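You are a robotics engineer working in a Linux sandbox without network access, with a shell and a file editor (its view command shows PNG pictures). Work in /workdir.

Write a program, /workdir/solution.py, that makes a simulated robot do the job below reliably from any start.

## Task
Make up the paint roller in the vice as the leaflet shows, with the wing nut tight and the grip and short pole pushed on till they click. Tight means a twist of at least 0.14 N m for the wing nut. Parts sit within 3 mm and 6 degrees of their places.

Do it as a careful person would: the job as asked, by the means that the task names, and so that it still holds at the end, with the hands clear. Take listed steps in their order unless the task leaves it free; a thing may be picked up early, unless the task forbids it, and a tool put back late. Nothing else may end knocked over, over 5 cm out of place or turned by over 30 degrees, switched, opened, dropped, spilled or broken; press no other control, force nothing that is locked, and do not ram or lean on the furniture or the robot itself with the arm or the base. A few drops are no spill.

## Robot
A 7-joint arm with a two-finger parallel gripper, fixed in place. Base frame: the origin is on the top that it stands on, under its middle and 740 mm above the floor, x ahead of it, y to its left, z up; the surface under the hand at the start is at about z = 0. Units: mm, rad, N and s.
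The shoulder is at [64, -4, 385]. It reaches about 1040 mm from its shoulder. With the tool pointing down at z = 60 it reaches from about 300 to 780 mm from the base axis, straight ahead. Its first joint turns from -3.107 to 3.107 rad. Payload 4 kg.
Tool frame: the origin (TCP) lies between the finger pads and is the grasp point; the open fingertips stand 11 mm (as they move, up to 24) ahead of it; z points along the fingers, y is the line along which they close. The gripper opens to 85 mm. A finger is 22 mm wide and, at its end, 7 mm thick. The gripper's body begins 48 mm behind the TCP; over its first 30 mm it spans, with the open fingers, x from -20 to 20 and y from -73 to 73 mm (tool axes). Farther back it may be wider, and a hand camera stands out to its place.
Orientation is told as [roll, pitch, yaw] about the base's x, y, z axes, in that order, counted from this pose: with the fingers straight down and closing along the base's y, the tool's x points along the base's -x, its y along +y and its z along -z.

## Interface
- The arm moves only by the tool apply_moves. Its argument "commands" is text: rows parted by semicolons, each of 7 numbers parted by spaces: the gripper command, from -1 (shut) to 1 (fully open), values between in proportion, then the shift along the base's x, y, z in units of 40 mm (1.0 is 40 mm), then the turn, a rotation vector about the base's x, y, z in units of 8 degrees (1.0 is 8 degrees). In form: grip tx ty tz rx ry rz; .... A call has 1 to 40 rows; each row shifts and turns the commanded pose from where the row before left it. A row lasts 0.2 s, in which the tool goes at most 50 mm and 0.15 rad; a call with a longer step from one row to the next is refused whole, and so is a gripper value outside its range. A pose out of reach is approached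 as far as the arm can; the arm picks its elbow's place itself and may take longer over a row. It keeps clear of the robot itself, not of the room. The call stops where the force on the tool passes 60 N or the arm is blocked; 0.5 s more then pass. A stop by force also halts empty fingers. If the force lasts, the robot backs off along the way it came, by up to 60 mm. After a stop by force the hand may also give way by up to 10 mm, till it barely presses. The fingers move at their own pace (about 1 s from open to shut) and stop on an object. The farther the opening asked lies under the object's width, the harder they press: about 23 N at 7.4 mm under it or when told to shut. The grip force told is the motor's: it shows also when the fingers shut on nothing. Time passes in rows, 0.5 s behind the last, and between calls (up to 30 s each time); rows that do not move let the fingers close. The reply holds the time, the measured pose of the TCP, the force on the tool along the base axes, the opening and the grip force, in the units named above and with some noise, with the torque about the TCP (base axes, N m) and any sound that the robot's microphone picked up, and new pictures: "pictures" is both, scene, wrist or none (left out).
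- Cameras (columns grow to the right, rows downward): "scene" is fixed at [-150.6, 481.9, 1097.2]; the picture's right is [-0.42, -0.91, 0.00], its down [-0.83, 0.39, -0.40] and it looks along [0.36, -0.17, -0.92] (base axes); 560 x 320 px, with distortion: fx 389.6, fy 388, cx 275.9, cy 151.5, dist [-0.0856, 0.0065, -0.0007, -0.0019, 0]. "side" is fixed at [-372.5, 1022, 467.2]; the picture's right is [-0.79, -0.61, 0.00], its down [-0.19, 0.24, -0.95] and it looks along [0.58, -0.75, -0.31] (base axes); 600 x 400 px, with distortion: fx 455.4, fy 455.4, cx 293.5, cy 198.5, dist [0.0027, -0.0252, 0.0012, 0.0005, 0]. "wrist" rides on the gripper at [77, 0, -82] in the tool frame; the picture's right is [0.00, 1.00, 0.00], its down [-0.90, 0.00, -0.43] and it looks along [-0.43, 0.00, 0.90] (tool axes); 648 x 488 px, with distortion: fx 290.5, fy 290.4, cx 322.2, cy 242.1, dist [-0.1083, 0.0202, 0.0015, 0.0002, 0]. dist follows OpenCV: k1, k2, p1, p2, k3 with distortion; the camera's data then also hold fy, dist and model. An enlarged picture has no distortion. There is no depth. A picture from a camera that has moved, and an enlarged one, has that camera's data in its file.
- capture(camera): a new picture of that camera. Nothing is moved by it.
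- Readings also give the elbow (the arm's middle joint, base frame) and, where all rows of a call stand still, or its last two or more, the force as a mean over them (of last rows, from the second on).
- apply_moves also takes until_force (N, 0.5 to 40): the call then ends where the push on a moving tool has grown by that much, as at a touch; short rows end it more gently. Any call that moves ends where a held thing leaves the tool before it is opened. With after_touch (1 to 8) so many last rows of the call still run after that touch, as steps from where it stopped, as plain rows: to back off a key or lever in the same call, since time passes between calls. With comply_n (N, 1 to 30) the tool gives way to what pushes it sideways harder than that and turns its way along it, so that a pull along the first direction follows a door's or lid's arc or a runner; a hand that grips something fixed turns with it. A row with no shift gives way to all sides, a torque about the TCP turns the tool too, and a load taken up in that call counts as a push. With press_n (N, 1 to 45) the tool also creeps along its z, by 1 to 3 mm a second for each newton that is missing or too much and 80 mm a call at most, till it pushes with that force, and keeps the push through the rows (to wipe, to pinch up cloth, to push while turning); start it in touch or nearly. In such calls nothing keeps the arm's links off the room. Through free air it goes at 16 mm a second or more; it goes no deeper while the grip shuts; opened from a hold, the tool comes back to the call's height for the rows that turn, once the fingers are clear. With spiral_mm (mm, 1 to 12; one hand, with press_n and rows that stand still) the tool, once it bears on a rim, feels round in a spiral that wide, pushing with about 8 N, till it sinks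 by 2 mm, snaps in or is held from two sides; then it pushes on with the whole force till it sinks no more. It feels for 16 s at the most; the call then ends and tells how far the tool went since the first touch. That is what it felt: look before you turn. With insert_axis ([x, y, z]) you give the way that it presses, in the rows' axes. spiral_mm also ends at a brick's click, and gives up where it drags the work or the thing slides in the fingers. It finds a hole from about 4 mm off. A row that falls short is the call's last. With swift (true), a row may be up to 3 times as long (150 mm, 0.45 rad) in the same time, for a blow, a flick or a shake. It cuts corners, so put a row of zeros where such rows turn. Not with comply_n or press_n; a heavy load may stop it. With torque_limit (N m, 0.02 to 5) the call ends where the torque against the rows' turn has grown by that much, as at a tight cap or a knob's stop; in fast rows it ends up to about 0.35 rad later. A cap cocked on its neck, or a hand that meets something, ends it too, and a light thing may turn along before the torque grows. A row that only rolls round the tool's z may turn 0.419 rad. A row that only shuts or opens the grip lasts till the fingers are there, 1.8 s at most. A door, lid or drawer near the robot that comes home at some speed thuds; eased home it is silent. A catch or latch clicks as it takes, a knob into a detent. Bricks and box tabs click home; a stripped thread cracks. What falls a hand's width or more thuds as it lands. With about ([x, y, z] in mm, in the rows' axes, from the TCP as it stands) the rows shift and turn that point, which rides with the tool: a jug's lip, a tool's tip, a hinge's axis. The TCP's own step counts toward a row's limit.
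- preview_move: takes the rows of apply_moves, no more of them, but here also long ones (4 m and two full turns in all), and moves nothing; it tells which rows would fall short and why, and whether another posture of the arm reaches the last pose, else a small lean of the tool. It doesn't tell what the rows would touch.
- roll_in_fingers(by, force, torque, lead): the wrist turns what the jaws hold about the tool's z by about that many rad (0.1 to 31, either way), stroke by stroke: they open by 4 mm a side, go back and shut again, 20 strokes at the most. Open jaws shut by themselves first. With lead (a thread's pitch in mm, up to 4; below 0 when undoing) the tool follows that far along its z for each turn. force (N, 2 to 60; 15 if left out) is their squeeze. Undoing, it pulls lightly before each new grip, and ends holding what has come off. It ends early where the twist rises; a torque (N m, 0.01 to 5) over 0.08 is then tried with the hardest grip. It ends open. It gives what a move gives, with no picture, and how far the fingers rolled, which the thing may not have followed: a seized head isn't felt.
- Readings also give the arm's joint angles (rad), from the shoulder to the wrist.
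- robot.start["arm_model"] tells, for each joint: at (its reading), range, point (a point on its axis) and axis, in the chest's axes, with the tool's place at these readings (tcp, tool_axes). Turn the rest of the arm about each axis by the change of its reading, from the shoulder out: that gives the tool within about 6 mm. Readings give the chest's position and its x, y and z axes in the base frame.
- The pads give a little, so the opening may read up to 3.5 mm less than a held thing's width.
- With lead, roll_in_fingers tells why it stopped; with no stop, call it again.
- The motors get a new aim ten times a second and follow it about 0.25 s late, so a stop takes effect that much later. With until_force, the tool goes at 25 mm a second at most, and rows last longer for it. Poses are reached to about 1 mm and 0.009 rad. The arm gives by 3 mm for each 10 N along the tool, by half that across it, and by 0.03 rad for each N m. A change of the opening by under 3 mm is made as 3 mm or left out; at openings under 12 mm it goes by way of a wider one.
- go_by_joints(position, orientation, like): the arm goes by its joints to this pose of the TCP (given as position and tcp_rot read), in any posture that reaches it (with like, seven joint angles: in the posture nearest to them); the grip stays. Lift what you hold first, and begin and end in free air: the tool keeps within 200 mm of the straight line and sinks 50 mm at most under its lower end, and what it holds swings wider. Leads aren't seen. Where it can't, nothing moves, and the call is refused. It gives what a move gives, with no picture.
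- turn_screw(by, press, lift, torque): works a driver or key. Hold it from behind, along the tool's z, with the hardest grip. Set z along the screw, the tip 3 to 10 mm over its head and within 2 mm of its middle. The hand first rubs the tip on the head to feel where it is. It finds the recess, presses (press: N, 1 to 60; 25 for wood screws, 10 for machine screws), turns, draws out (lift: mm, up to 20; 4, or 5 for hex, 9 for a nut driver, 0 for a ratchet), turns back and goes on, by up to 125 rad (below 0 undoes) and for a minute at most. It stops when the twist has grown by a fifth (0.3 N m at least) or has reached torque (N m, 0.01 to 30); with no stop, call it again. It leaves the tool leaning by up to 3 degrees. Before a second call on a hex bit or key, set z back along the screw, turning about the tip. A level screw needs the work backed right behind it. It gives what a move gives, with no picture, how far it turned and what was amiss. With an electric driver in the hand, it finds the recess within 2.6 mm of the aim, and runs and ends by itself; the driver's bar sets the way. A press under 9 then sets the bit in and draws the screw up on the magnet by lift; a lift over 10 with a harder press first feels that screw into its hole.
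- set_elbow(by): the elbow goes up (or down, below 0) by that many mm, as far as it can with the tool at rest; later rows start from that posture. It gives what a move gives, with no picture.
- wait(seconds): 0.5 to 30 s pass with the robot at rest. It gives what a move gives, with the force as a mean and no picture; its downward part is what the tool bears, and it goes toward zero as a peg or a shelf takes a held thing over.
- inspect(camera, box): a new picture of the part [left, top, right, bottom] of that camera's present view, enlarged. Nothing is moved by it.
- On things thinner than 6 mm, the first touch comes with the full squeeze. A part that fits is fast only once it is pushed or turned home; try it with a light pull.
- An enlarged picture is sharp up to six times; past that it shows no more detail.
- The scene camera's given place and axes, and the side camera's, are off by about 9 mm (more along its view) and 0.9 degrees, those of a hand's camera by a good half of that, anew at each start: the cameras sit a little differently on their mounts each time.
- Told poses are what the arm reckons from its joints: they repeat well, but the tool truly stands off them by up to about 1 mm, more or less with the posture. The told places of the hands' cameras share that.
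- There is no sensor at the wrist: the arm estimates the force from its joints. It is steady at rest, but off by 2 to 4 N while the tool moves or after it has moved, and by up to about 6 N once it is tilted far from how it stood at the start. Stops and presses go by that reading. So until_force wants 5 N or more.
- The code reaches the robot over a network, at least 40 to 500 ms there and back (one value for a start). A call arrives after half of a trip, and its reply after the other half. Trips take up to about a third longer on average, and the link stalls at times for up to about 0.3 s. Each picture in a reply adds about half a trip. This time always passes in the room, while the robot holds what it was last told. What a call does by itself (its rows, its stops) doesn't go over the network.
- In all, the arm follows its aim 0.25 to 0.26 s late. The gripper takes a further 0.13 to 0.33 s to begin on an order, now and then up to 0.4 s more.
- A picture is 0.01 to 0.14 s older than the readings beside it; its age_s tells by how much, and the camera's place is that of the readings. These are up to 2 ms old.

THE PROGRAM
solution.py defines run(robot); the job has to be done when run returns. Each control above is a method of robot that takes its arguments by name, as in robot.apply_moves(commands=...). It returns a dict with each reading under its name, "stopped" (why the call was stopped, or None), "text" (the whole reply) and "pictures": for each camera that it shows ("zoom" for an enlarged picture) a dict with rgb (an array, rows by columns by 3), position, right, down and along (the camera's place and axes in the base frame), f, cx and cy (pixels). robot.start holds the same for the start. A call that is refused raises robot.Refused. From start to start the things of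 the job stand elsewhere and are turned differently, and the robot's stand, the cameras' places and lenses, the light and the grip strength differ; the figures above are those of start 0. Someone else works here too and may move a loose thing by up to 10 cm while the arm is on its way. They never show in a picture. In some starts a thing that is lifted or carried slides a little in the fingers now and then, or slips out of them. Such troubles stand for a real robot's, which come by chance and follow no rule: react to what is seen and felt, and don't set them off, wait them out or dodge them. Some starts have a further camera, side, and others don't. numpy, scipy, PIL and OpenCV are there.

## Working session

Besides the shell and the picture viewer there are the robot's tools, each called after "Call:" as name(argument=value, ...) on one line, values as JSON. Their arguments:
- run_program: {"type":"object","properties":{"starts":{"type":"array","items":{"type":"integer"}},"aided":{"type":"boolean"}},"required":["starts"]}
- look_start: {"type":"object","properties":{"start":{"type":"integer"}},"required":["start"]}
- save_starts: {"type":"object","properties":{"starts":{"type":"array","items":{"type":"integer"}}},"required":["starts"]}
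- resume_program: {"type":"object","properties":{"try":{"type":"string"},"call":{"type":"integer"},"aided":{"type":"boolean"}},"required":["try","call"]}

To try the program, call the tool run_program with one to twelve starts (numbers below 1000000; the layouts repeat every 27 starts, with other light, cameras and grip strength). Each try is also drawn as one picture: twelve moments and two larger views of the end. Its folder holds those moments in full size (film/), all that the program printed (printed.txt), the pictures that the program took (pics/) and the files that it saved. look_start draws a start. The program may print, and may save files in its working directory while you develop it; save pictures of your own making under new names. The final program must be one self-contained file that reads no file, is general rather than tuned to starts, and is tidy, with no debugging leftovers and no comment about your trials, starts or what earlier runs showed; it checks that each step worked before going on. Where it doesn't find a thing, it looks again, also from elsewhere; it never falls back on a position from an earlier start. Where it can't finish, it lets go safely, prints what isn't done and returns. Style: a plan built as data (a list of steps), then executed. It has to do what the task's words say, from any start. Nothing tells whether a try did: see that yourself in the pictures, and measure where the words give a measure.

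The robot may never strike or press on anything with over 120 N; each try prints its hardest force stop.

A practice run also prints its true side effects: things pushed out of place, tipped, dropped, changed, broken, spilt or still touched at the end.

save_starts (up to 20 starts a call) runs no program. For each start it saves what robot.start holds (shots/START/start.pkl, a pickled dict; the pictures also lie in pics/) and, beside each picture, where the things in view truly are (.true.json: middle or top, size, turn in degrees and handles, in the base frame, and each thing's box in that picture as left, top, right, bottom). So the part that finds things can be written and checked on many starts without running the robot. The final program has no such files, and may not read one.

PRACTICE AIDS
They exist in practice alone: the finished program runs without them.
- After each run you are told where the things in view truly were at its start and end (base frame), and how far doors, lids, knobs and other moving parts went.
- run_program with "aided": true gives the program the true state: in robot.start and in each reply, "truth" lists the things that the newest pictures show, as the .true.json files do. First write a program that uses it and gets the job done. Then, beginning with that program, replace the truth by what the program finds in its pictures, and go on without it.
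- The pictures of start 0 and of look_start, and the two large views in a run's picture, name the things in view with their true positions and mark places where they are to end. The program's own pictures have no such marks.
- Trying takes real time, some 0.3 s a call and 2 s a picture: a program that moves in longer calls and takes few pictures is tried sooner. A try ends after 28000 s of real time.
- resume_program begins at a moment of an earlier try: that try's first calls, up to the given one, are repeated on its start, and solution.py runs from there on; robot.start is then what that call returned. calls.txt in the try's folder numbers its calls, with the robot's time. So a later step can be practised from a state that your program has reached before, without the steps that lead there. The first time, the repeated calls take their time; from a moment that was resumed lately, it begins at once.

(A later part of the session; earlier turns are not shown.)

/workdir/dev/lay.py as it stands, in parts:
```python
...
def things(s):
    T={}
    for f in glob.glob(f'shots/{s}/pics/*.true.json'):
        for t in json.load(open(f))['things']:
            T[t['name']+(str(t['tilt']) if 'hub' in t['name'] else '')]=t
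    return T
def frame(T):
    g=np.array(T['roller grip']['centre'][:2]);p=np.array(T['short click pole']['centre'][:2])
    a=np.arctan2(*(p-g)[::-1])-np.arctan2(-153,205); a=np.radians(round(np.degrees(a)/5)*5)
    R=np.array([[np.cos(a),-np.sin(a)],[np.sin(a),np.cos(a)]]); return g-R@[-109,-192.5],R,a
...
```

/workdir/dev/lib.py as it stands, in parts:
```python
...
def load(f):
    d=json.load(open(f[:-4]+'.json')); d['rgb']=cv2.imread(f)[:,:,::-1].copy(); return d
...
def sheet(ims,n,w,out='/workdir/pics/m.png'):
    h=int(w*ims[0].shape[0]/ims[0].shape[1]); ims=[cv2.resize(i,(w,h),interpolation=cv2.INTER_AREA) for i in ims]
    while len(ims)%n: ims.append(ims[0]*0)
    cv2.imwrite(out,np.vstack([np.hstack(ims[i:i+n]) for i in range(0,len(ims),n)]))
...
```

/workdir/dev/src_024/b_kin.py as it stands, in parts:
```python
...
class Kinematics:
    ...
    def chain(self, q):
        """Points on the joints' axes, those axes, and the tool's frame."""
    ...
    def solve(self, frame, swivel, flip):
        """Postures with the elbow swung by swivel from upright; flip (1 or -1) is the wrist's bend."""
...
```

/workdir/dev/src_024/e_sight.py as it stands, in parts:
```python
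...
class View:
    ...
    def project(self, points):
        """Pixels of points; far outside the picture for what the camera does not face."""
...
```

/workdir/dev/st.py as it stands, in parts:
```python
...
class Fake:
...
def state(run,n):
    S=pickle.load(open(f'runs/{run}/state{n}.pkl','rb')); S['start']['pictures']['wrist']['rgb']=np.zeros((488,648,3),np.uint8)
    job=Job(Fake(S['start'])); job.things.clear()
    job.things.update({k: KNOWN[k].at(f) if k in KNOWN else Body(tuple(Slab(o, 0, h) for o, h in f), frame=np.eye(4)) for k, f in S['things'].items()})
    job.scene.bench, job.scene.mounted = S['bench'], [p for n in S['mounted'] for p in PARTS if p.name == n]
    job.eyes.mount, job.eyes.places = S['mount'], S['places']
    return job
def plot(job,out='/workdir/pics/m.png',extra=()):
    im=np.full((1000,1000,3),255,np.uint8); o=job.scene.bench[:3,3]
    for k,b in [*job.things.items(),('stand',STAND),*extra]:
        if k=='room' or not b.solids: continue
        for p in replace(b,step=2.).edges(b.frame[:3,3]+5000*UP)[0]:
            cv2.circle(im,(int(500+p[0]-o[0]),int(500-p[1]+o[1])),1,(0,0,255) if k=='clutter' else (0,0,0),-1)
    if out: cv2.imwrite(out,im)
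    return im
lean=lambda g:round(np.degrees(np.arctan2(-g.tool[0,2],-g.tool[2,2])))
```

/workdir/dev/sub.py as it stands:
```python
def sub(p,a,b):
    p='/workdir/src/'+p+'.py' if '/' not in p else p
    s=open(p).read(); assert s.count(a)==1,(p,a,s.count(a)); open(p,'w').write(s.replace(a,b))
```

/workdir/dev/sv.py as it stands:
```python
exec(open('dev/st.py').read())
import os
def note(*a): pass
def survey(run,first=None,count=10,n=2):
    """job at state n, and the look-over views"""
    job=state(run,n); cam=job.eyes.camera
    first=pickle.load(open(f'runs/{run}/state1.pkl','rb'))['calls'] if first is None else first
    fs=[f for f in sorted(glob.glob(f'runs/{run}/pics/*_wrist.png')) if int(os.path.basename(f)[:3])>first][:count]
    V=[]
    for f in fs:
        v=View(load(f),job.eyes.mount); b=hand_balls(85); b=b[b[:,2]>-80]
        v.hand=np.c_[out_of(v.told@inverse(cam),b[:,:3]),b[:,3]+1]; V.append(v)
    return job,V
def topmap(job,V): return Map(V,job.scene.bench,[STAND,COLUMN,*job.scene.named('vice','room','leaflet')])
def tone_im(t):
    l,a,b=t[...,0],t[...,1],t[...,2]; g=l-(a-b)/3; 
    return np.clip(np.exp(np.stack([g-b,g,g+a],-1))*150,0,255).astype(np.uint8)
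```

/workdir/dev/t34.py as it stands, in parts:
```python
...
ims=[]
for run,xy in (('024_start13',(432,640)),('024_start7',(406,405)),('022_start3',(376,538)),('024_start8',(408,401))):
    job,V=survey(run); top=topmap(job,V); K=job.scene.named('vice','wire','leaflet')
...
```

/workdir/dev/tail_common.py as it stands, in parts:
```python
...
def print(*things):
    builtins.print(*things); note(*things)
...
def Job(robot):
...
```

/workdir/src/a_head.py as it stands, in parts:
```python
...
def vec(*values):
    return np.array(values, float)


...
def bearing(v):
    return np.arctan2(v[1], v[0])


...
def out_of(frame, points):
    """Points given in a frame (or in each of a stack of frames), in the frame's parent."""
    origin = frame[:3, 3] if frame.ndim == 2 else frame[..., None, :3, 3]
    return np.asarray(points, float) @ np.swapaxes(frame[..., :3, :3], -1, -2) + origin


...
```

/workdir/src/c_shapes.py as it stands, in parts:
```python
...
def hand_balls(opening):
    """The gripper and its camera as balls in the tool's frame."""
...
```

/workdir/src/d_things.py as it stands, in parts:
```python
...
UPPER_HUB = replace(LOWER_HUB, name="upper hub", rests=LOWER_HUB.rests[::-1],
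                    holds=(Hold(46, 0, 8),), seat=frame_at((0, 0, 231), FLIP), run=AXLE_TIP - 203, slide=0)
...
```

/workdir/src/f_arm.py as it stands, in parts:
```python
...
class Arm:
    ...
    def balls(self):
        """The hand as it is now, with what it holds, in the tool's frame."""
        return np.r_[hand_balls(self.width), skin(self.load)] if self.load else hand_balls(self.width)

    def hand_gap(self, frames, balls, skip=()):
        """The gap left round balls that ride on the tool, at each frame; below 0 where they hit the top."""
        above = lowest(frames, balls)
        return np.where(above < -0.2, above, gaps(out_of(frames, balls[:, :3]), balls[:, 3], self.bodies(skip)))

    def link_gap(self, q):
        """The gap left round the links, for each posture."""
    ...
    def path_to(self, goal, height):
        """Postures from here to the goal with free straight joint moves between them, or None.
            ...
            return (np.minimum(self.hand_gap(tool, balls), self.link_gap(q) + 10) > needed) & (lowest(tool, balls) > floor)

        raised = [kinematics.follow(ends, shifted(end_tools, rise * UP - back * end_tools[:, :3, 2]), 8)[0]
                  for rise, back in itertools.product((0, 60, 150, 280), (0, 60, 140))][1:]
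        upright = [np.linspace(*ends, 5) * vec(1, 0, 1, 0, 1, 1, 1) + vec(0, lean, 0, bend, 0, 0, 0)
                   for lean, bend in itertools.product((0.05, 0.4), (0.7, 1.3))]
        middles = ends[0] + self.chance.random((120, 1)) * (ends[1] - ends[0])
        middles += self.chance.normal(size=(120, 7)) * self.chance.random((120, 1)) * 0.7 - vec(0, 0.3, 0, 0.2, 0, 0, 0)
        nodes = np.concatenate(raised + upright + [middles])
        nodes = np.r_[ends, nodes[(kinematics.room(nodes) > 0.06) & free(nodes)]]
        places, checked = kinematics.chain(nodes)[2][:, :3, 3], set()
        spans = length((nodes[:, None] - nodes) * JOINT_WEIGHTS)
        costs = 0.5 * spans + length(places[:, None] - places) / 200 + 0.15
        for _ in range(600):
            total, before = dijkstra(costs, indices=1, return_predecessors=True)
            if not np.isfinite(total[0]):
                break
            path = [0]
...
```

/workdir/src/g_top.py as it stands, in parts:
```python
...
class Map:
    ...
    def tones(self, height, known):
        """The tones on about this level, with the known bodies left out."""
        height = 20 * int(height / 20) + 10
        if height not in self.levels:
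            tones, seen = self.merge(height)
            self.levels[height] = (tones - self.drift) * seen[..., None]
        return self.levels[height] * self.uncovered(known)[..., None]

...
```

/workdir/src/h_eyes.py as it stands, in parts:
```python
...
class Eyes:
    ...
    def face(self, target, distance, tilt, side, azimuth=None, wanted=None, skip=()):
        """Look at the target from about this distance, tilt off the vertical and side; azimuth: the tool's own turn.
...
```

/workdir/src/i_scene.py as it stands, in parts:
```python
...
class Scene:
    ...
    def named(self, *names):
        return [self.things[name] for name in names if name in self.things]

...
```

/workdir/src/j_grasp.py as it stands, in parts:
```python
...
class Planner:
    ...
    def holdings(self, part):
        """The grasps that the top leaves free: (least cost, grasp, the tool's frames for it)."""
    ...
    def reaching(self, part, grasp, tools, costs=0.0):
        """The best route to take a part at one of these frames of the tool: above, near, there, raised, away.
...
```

View /workdir/pics/m.png

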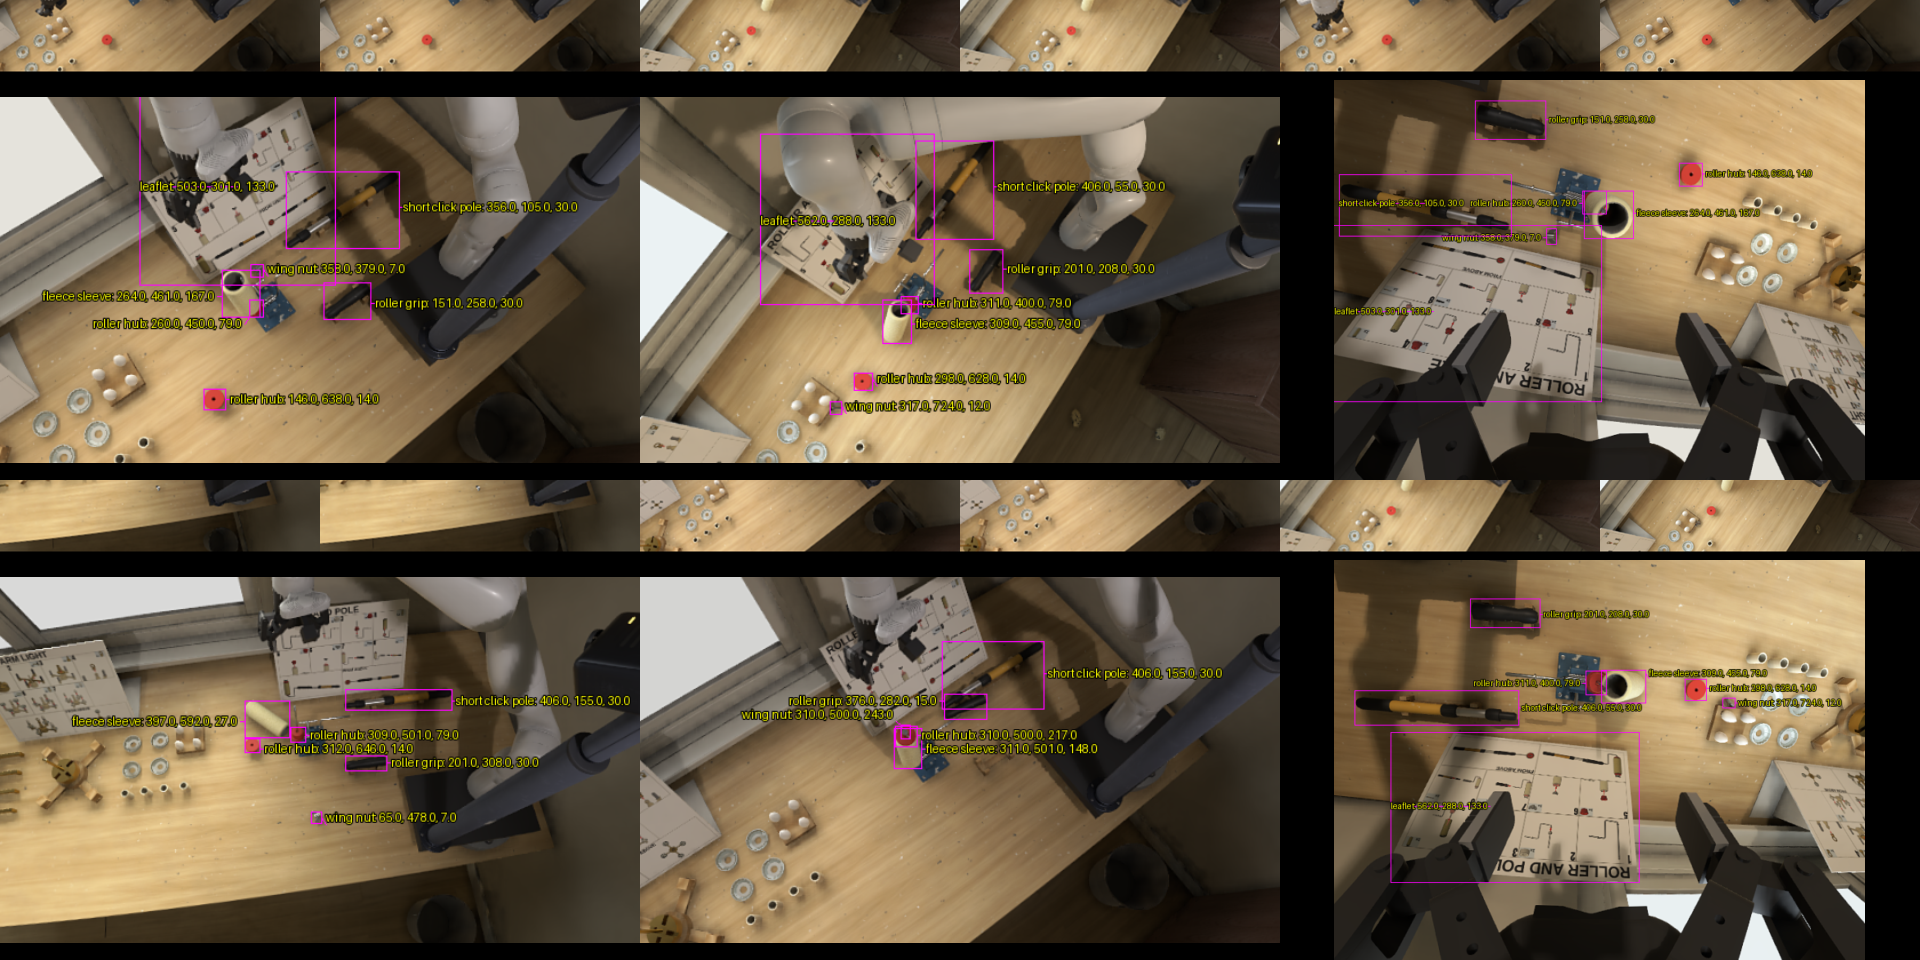

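```bash
cd /workdir && cat > dev/t43.py <<'EOF'
exec(open('dev/sv.py').read())
ims=[]
for run,first,xy in (('025_start35',232,(397,592)),('025_start32',233,(309,455)),('025_start27',348,(264,461))):
    job,V=survey(run,first,6,5); top=topmap(job,V); K=job.scene.named('vice','wire','leaflet')
    c=((np.array(xy)-top.plan.corner[:2])/2).astype(int)
    for h in (50,150):
        w=top.tones(h,K)[c[1]-70:c[1]+70,c[0]-70:c[0]+70]; ims.append(cv2.resize(tone_im(w),(320,320),interpolation=0))
        if h==50: print(w[70,70],w[66,66],w[74,74])
    for v in V[:4]:
        u=v.project(vec(*xy,50)[None])[0]; ims.append(cv2.resize(cv2.getRectSubPix(v.rgb[:,:,::-1].copy(),(200,200),tuple(u)),(320,320)))
sheet(ims,6,320)
EOF
python3 dev/t43.py
```

```text
[ 0.25 -0.05 -0.02] [ 0.26 -0.04 -0.02] [ 0.25 -0.05 -0.02]
[ 0.15 -0.02  0.06] [-0.3   0.01  0.  ] [ 0.37 -0.09 -0.02]
[-0. -0. -0.] [-0.  0.  0.] [-0.05 -0.02 -0.01]
```

View /workdir/pics/m.png

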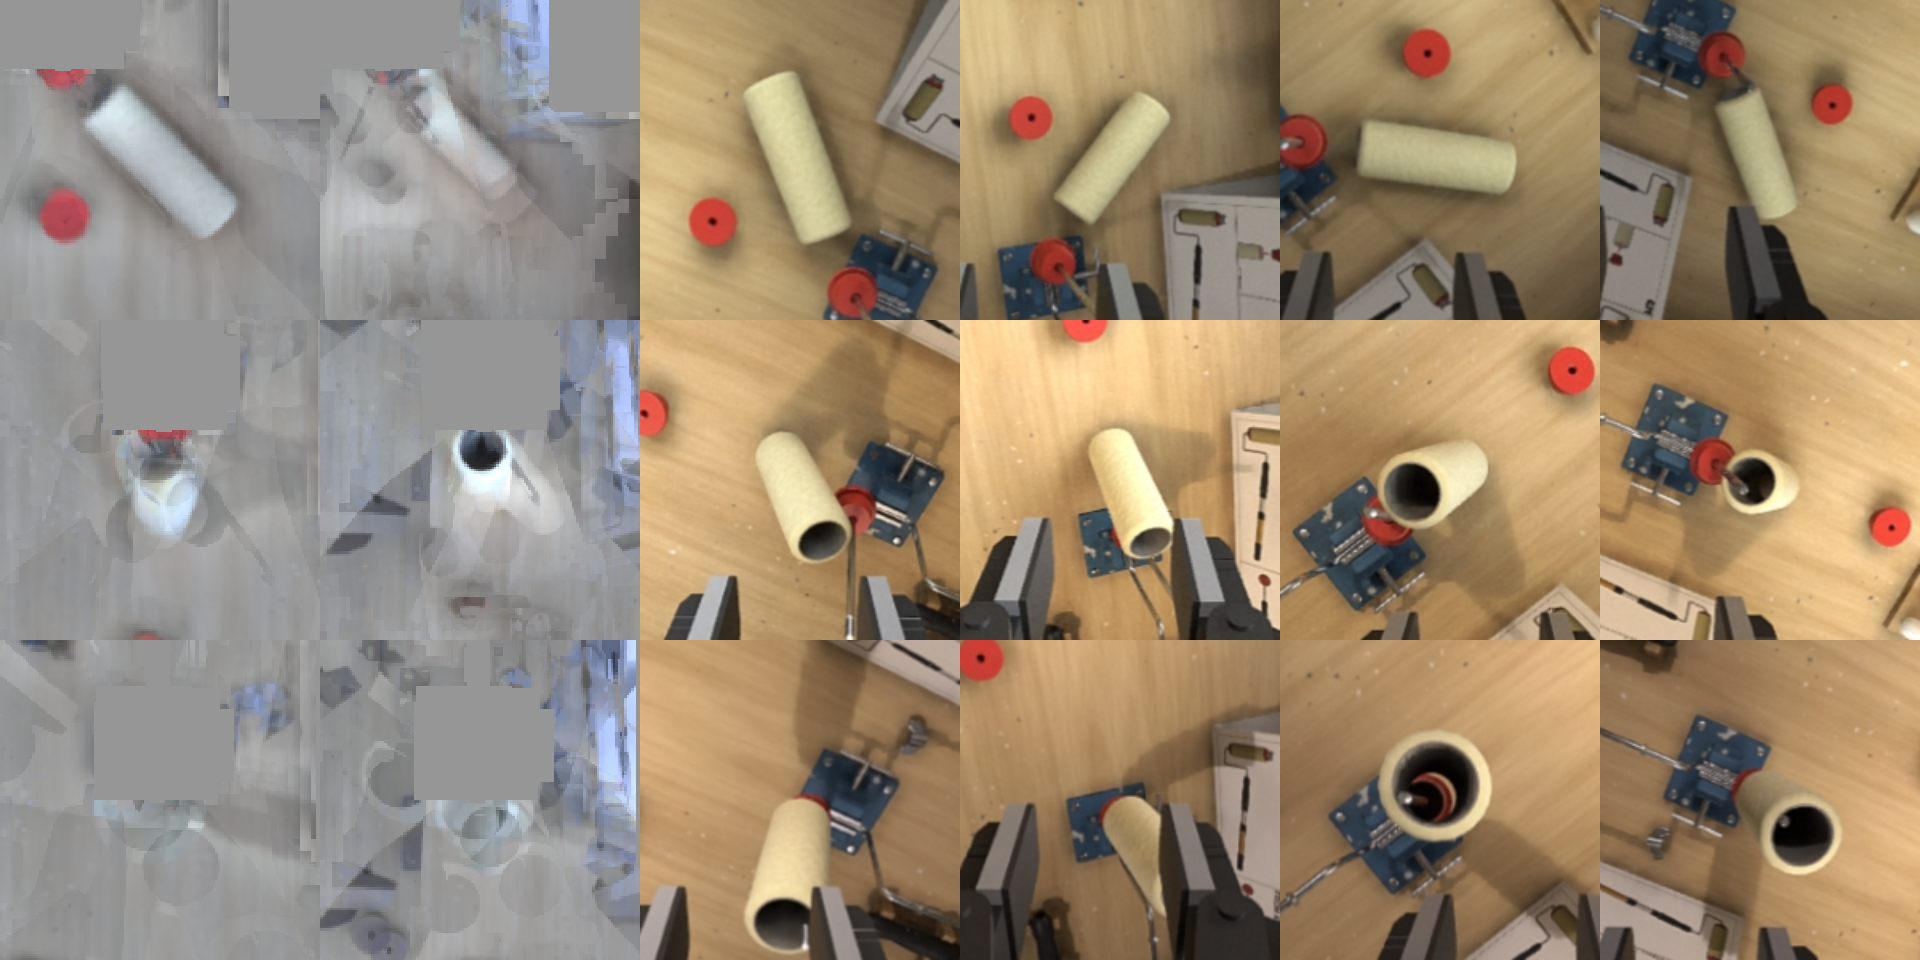

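```bash
cd /workdir && cat > dev/t44.py <<'EOF'
exec(open('dev/st.py').read())
job=state('025_start28',6); a=plot(job,None)
job=state('025_start29',11); b=plot(job,None)
job=state('025_start28',3); c=plot(job,None)
sheet([a,b,c],3,640)
EOF
python3 dev/t44.py; head -12 runs/025_start35/log.txt | cut -c1-200
```

```text
[0s c0] ==== step 0 find the vice t 0.0
[1s c0] 
[1s c0] Trouble, trying to find the vice: there is no free way for the arm.
[2s c0] to drop ['upper hub', 'sleeve']
[12s c7] vice [308.15 464.45  15.  ] [310.8  505.31  -0.53] 0.48
[12s c7] ==== step 1 find the parts t 17.4
[99s c43] bench [308.75 501.07  -0.53] 0.54 [ 1.24  0.03 -3.93  0.01  0.   -0.  ]
[107s c43] leaflet [ 151.99 -171.46    0.  ] 0.6
[212s c50] examine sleeve [407.38 402.08  75.  ] [0. 0. 1.] 0.55 [0.55]
          show 1 [407.38 402.08  75.  ] [([408.0, 401.0, 75.0], -168.0, 0)]
[295s c58] examine pole [405.14 154.83  30.  ] [ 0. -1.  0.] 0.59 [0.59, 0.31, 0.25, 0.21, 0.19, 0.19]
          show 2 [405.14 154.83  30.  ] [([406.0, 155.0, 30.0], -180.0, 90)]
```

View /workdir/pics/m.png

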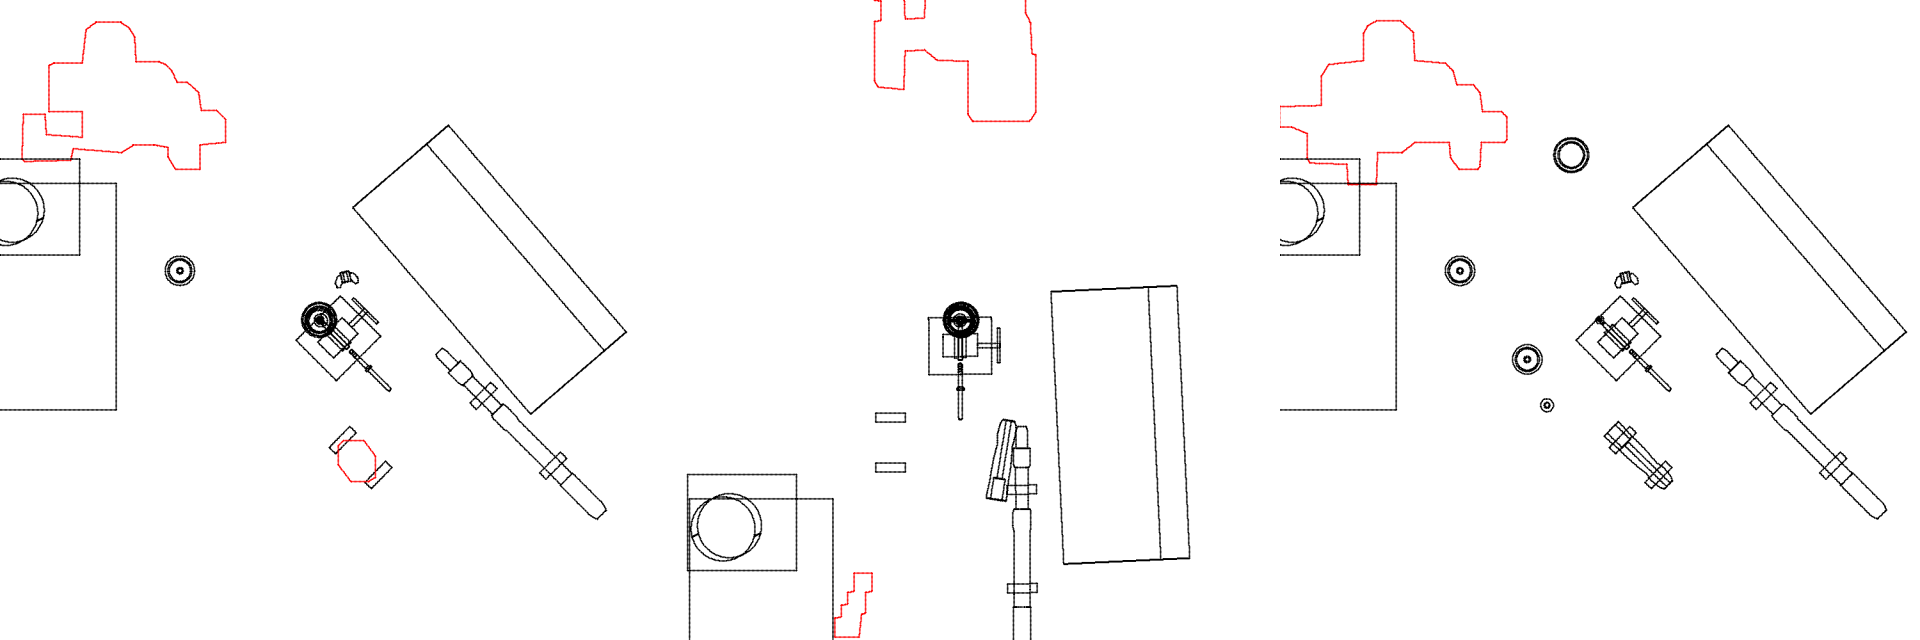

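```bash
cd /workdir && grep -E 'take |bring' runs/024_start1/log.txt | cut -c1-160; cat > dev/t45.py <<'EOF'
exec(open('dev/st.py').read())
for run in ('024_start1','025_start28'):
    job=state(run,6); P=job.planner; arm=job.arm; print(run,job.things['upper hub'].middle,job.things['upper hub'].frame[:3,2])
    for floor,g,tools in sorted(P.holdings(UPPER_HUB),key=lambda h:h[0]):
        r=P.reaching(UPPER_HUB,g,tools)
        ok=[]
        for T in tools:
            q,good=arm.kinematics.solve(T,np.tile([0,.3,-.3,.6,-.6,.9,-.9,1.25,-1.25],2),np.repeat([1,-1],9))
            room=arm.kinematics.room(q); gap=arm.link_gap(q); good&=room>.08
            ok.append(gap[good].max() if good.any() else -99)
        print(lean(g),round(floor,2),len(tools),r and round(r.cost,2),'best link gap',round(max(ok)),'hand',arm.hand_gap(tools,hand_balls(58)).max().round(1))
EOF
python3 dev/t45.py
```

```text
[654s c131] take spacer [[-0.64 -0.   -0.77] [11.21 -0.   25.83]] [ 0.    0.   47.24] 2.66
[671s c148] bring 1.27 [430.57   8.85  54.99]
[733s c176] take lower hub [[-0.64 -0.   -0.77] [15.96 -0.   31.15]] [ 0.    0.   56.38] 2.48
[959s c277] take lower hub [[-0.64 -0.   -0.77] [15.96 -0.   31.15]] [ 0.    0.   56.38] 2.76
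[978s c295] bring 0.89 [430.58   8.84  64.99]
[1181s c388] take sleeve [[ -0.   -0.   -1. ] [ -0.   -0.  141.6]] [ 0.    0.   65.34] 0.48
[1191s c404] bring 0.33 [430.59   8.83  72.99]
[1220s c424] take upper hub [[-0.34 -0.    0.94] [-4.63 -0.   15.24]] [ 0.    0.   45.43] 3.38
[1234s c443] bring 0.74 [430.77   8.67 230.99]
[1258s c462] take wing nut [[-0.98  0.    0.17] [13.    0.   18.21]] [ 0.    0.   49.06] 2.37
[1267s c480] bring 3.01 [430.77   8.67 237.99]
[1437s c623] take grip [[  1.    -0.    -0.  ] [-51.    -0.    10.72]] [ 0.    0.   66.85] 0.74
[1445s c640] bring 0.12 [507.54 -68.53 147.83]
[1457s c659] take pole [[   1.     -0.     -0.  ] [-180.     -0.     10.86]] [ 0.    0.   65.51] 0.8
[1465s c676] bring 0.46 [ 570.65 -131.99  147.7 ]
[1474s c691] ==== step 11 let go and take the hand clear t 1856.8
024_start1 [211.46  86.88  14.  ] [-0. -0. -1.]
180 1.39 36 None best link gap -99 hand 6.0
180 1.65 36 None best link gap -99 hand 6.0
-180 1.65 36 None best link gap -99 hand 6.0
-180 1.88 36 3.21 best link gap 25 hand 6.0
180 1.88 36 3.03 best link gap 25 hand 6.0
-180 2.05 36 2.98 best link gap 25 hand 6.0
180 2.05 36 2.83 best link gap 25 hand 6.0
-180 2.2 36 2.97 best link gap 25 hand 6.0
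180 2.2 36 3.01 best link gap 25 hand 6.0
-180 2.45 36 3.4 best link gap 25 hand 6.0
180 2.45 36 2.9 best link gap 25 hand 6.0
-180 2.79 36 3.58 best link gap 25 hand 6.0
025_start28 [211.94  85.38  14.  ] [ 0. -0. -1.]
```

```bash
cd /workdir && cat > dev/t46.py <<'EOF'
exec(open('dev/st.py').read())
S=pickle.load(open('runs/025_start35/state0.pkl','rb')); S['start']['pictures']['wrist']['rgb']=np.zeros((488,648,3),np.uint8)
job=Job(Fake(S['start'])); arm=job.arm
def travel(route):
    ends=np.array([arm.joints,route.posture]); T=arm.kinematics.chain(ends)[2]
    print(ends,T[:,:3,3],arm.hand_gap(T,arm.balls()),arm.link_gap(ends))
    q=np.linspace(*ends,12); print(arm.hand_gap(arm.kinematics.chain(q)[2],arm.balls()),arm.link_gap(q))
    for k in range(6):
        p=arm.path_to(route.posture,165); print(None if p is None else arm.kinematics.chain(p)[2][:,:3,3].round().tolist())
    raise SystemExit
arm.travel=travel
place=vec(308,464,15); job.eyes.face(place,450,.1,bearing(-place))
EOF
python3 dev/t46.py; head -8 runs/025_start35/calls.txt
```

```text
[[ 1.64  0.21 -0.23  1.61  0.05  1.33  1.26]
 [ 1.21  0.6   0.    1.12  0.1   1.44 -2.6 ]] [[-39.52 373.53 412.17]
 [275.84 497.41 376.7 ]] [25. 25.] [-42.33  25.  ]
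[25. 25. 25. 25. 25. 25. 25. 25. 25. 25. 25. 25.] [-42.33 -49.74 -48.84 -42.13 -34.26 -25.23 -15.07  -3.83   8.46  21.75  25.    25.  ]
None
None
None
[[-40.0, 374.0, 412.0], [140.0, 402.0, 341.0], [214.0, 537.0, 381.0], [276.0, 497.0, 377.0]]
None
None
1 4.8 s go_by_joints
2 8.3 s go_by_joints
3 10.6 s go_by_joints
4 16.3 s go_by_joints
5 17.4 s apply_moves
6 17.5 s capture
7 17.8 s inspect
8 23.3 s go_by_joints
```

```bash
cd /workdir && python3 - <<'EOF'
exec(open('dev/sub.py').read())
sub('f_arm','''        nodes = np.concatenate(raised + upright + [middles])
''','''        swung = [ends + angle * joint for angle in (0.25, -0.25, 0.6, -0.6) for joint in np.eye(7)[:3]]
        nodes = np.concatenate(raised + upright + swung + [middles])
''')
EOF
cat > dev/t46.py <<'EOF'
exec(open('dev/st.py').read())
class Done(Exception): pass
for run in sorted(glob.glob('runs/02[45]_*')):
    S=pickle.load(open(run+'/state0.pkl','rb')); S['start']['pictures']['wrist']['rgb']=np.zeros((488,648,3),np.uint8)
    job=Job(Fake(S['start'])); arm=job.arm
    def travel(route):
        ends=np.array([arm.joints,route.posture])
        print(run,arm.joints,arm.link_gap(ends),[(lambda p:None if p is None else len(p))(arm.path_to(route.posture,165)) for k in range(3)]); raise Done
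    arm.travel=travel
    place=out_of(pickle.load(open(run+'/state2.pkl','rb'))['bench'],(0,-40,15))
    try: job.eyes.face(place,450,.1,bearing(-place))
    except Done: pass
EOF
python3 dev/t46.py
```

```text
runs/024_start1 [ 0.3   0.27 -0.41  1.49  0.11  1.41  2.42] [25. 25.] [2, 2, 2]
runs/024_start10 [-0.5   0.43 -1.14  1.52  0.39  1.45  2.48] [25. 25.] [2, 2, 2]
runs/024_start11 [ 1.63  0.33 -0.03  1.47  0.01  1.35  1.49] [-47.03  25.  ] [2, 2, 2]
runs/024_start12 [ 1.41  0.32  0.06  1.4  -0.02  1.42  1.79] [-28.77  25.  ] [2, 2, 2]
runs/024_start13 [-0.55  0.44 -1.25  1.36  0.42  1.62  2.49] [25. 25.] [2, 2, 2]
runs/024_start3 [ 0.25  0.48 -0.43  1.28  0.2   1.43  2.48] [25. 25.] [2, 2, 2]
runs/024_start30 [ 0.92  0.26  0.07  1.39 -0.02  1.49  2.29] [16.71 25.  ] [2, 2, 2]
runs/024_start5 [-0.02  0.31 -0.66  1.61  0.19  1.29  2.47] [25. 25.] [2, 2, 2]
runs/024_start6 [ 0.28  0.31 -0.39  1.39  0.12  1.46  2.48] [25. 25.] [2, 2, 2]
runs/024_start7 [-0.02  0.51 -0.7   1.18  0.32  1.56  2.52] [25. 25.] [2, 2, 2]
runs/024_start8 [ 1.27  0.34 -0.1   1.51  0.03  1.29  1.77] [-8.96 25.  ] [2, 2, 2]
runs/024_start9 [ 2.16 -0.7   1.44  1.61  0.7   1.62  2.42] [25. 25.] [2, 2, 2]
runs/025_start27 [ 0.78  0.26 -0.09  1.46  0.02  1.42  2.28] [25. 25.] [2, 2, 2]
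runs/025_start28 [-0.6   0.4  -1.04  1.59  0.35  1.35  2.65] [25. 25.] [2, 2, 2]
runs/025_start29 [ 1.49  0.13 -0.03  1.52  0.01  1.49  1.62] [-41.08  25.  ] [3, 3, 3]
runs/025_start31 [-0.04  0.25  0.55  1.59 -0.13  1.33 -2.54] [25. 25.] [2, 2, 2]
runs/025_start32 [ 0.39  0.26 -0.38  1.4   0.1   1.5   2.38] [25. 25.] [2, 2, 2]
runs/025_start33 [ 1.15  0.33 -0.11  1.52  0.04  1.29  1.88] [ 3.4 25. ] [2, 2, 2]
runs/025_start34 [ 1.08  0.28  0.12  1.33 -0.04  1.52  2.18] [ 3.11 25.  ] [2, 2, 2]
runs/025_start35 [ 1.64  0.21 -0.23  1.61  0.05  1.33  1.26] [-42.33  25.  ] [None, None, None]
runs/025_start36 [ 1.29  0.24 -0.09  1.51  0.02  1.39  1.76] [-22.25  25.  ] [2, 2, 2]
runs/025_start37 [ 0.67  0.24 -0.1   1.36  0.02  1.54  2.38] [25. 25.] [2, 2, 2]
runs/025_start38 [ 1.31  0.1  -0.01  1.51  0.    1.52  1.83] [-19.21  25.  ] [3, 3, 3]
runs/025_start40 [ 1.51  0.14 -0.02  1.57  0.    1.43  1.61] [-42.23  25.  ] [2, 2, 2]
```

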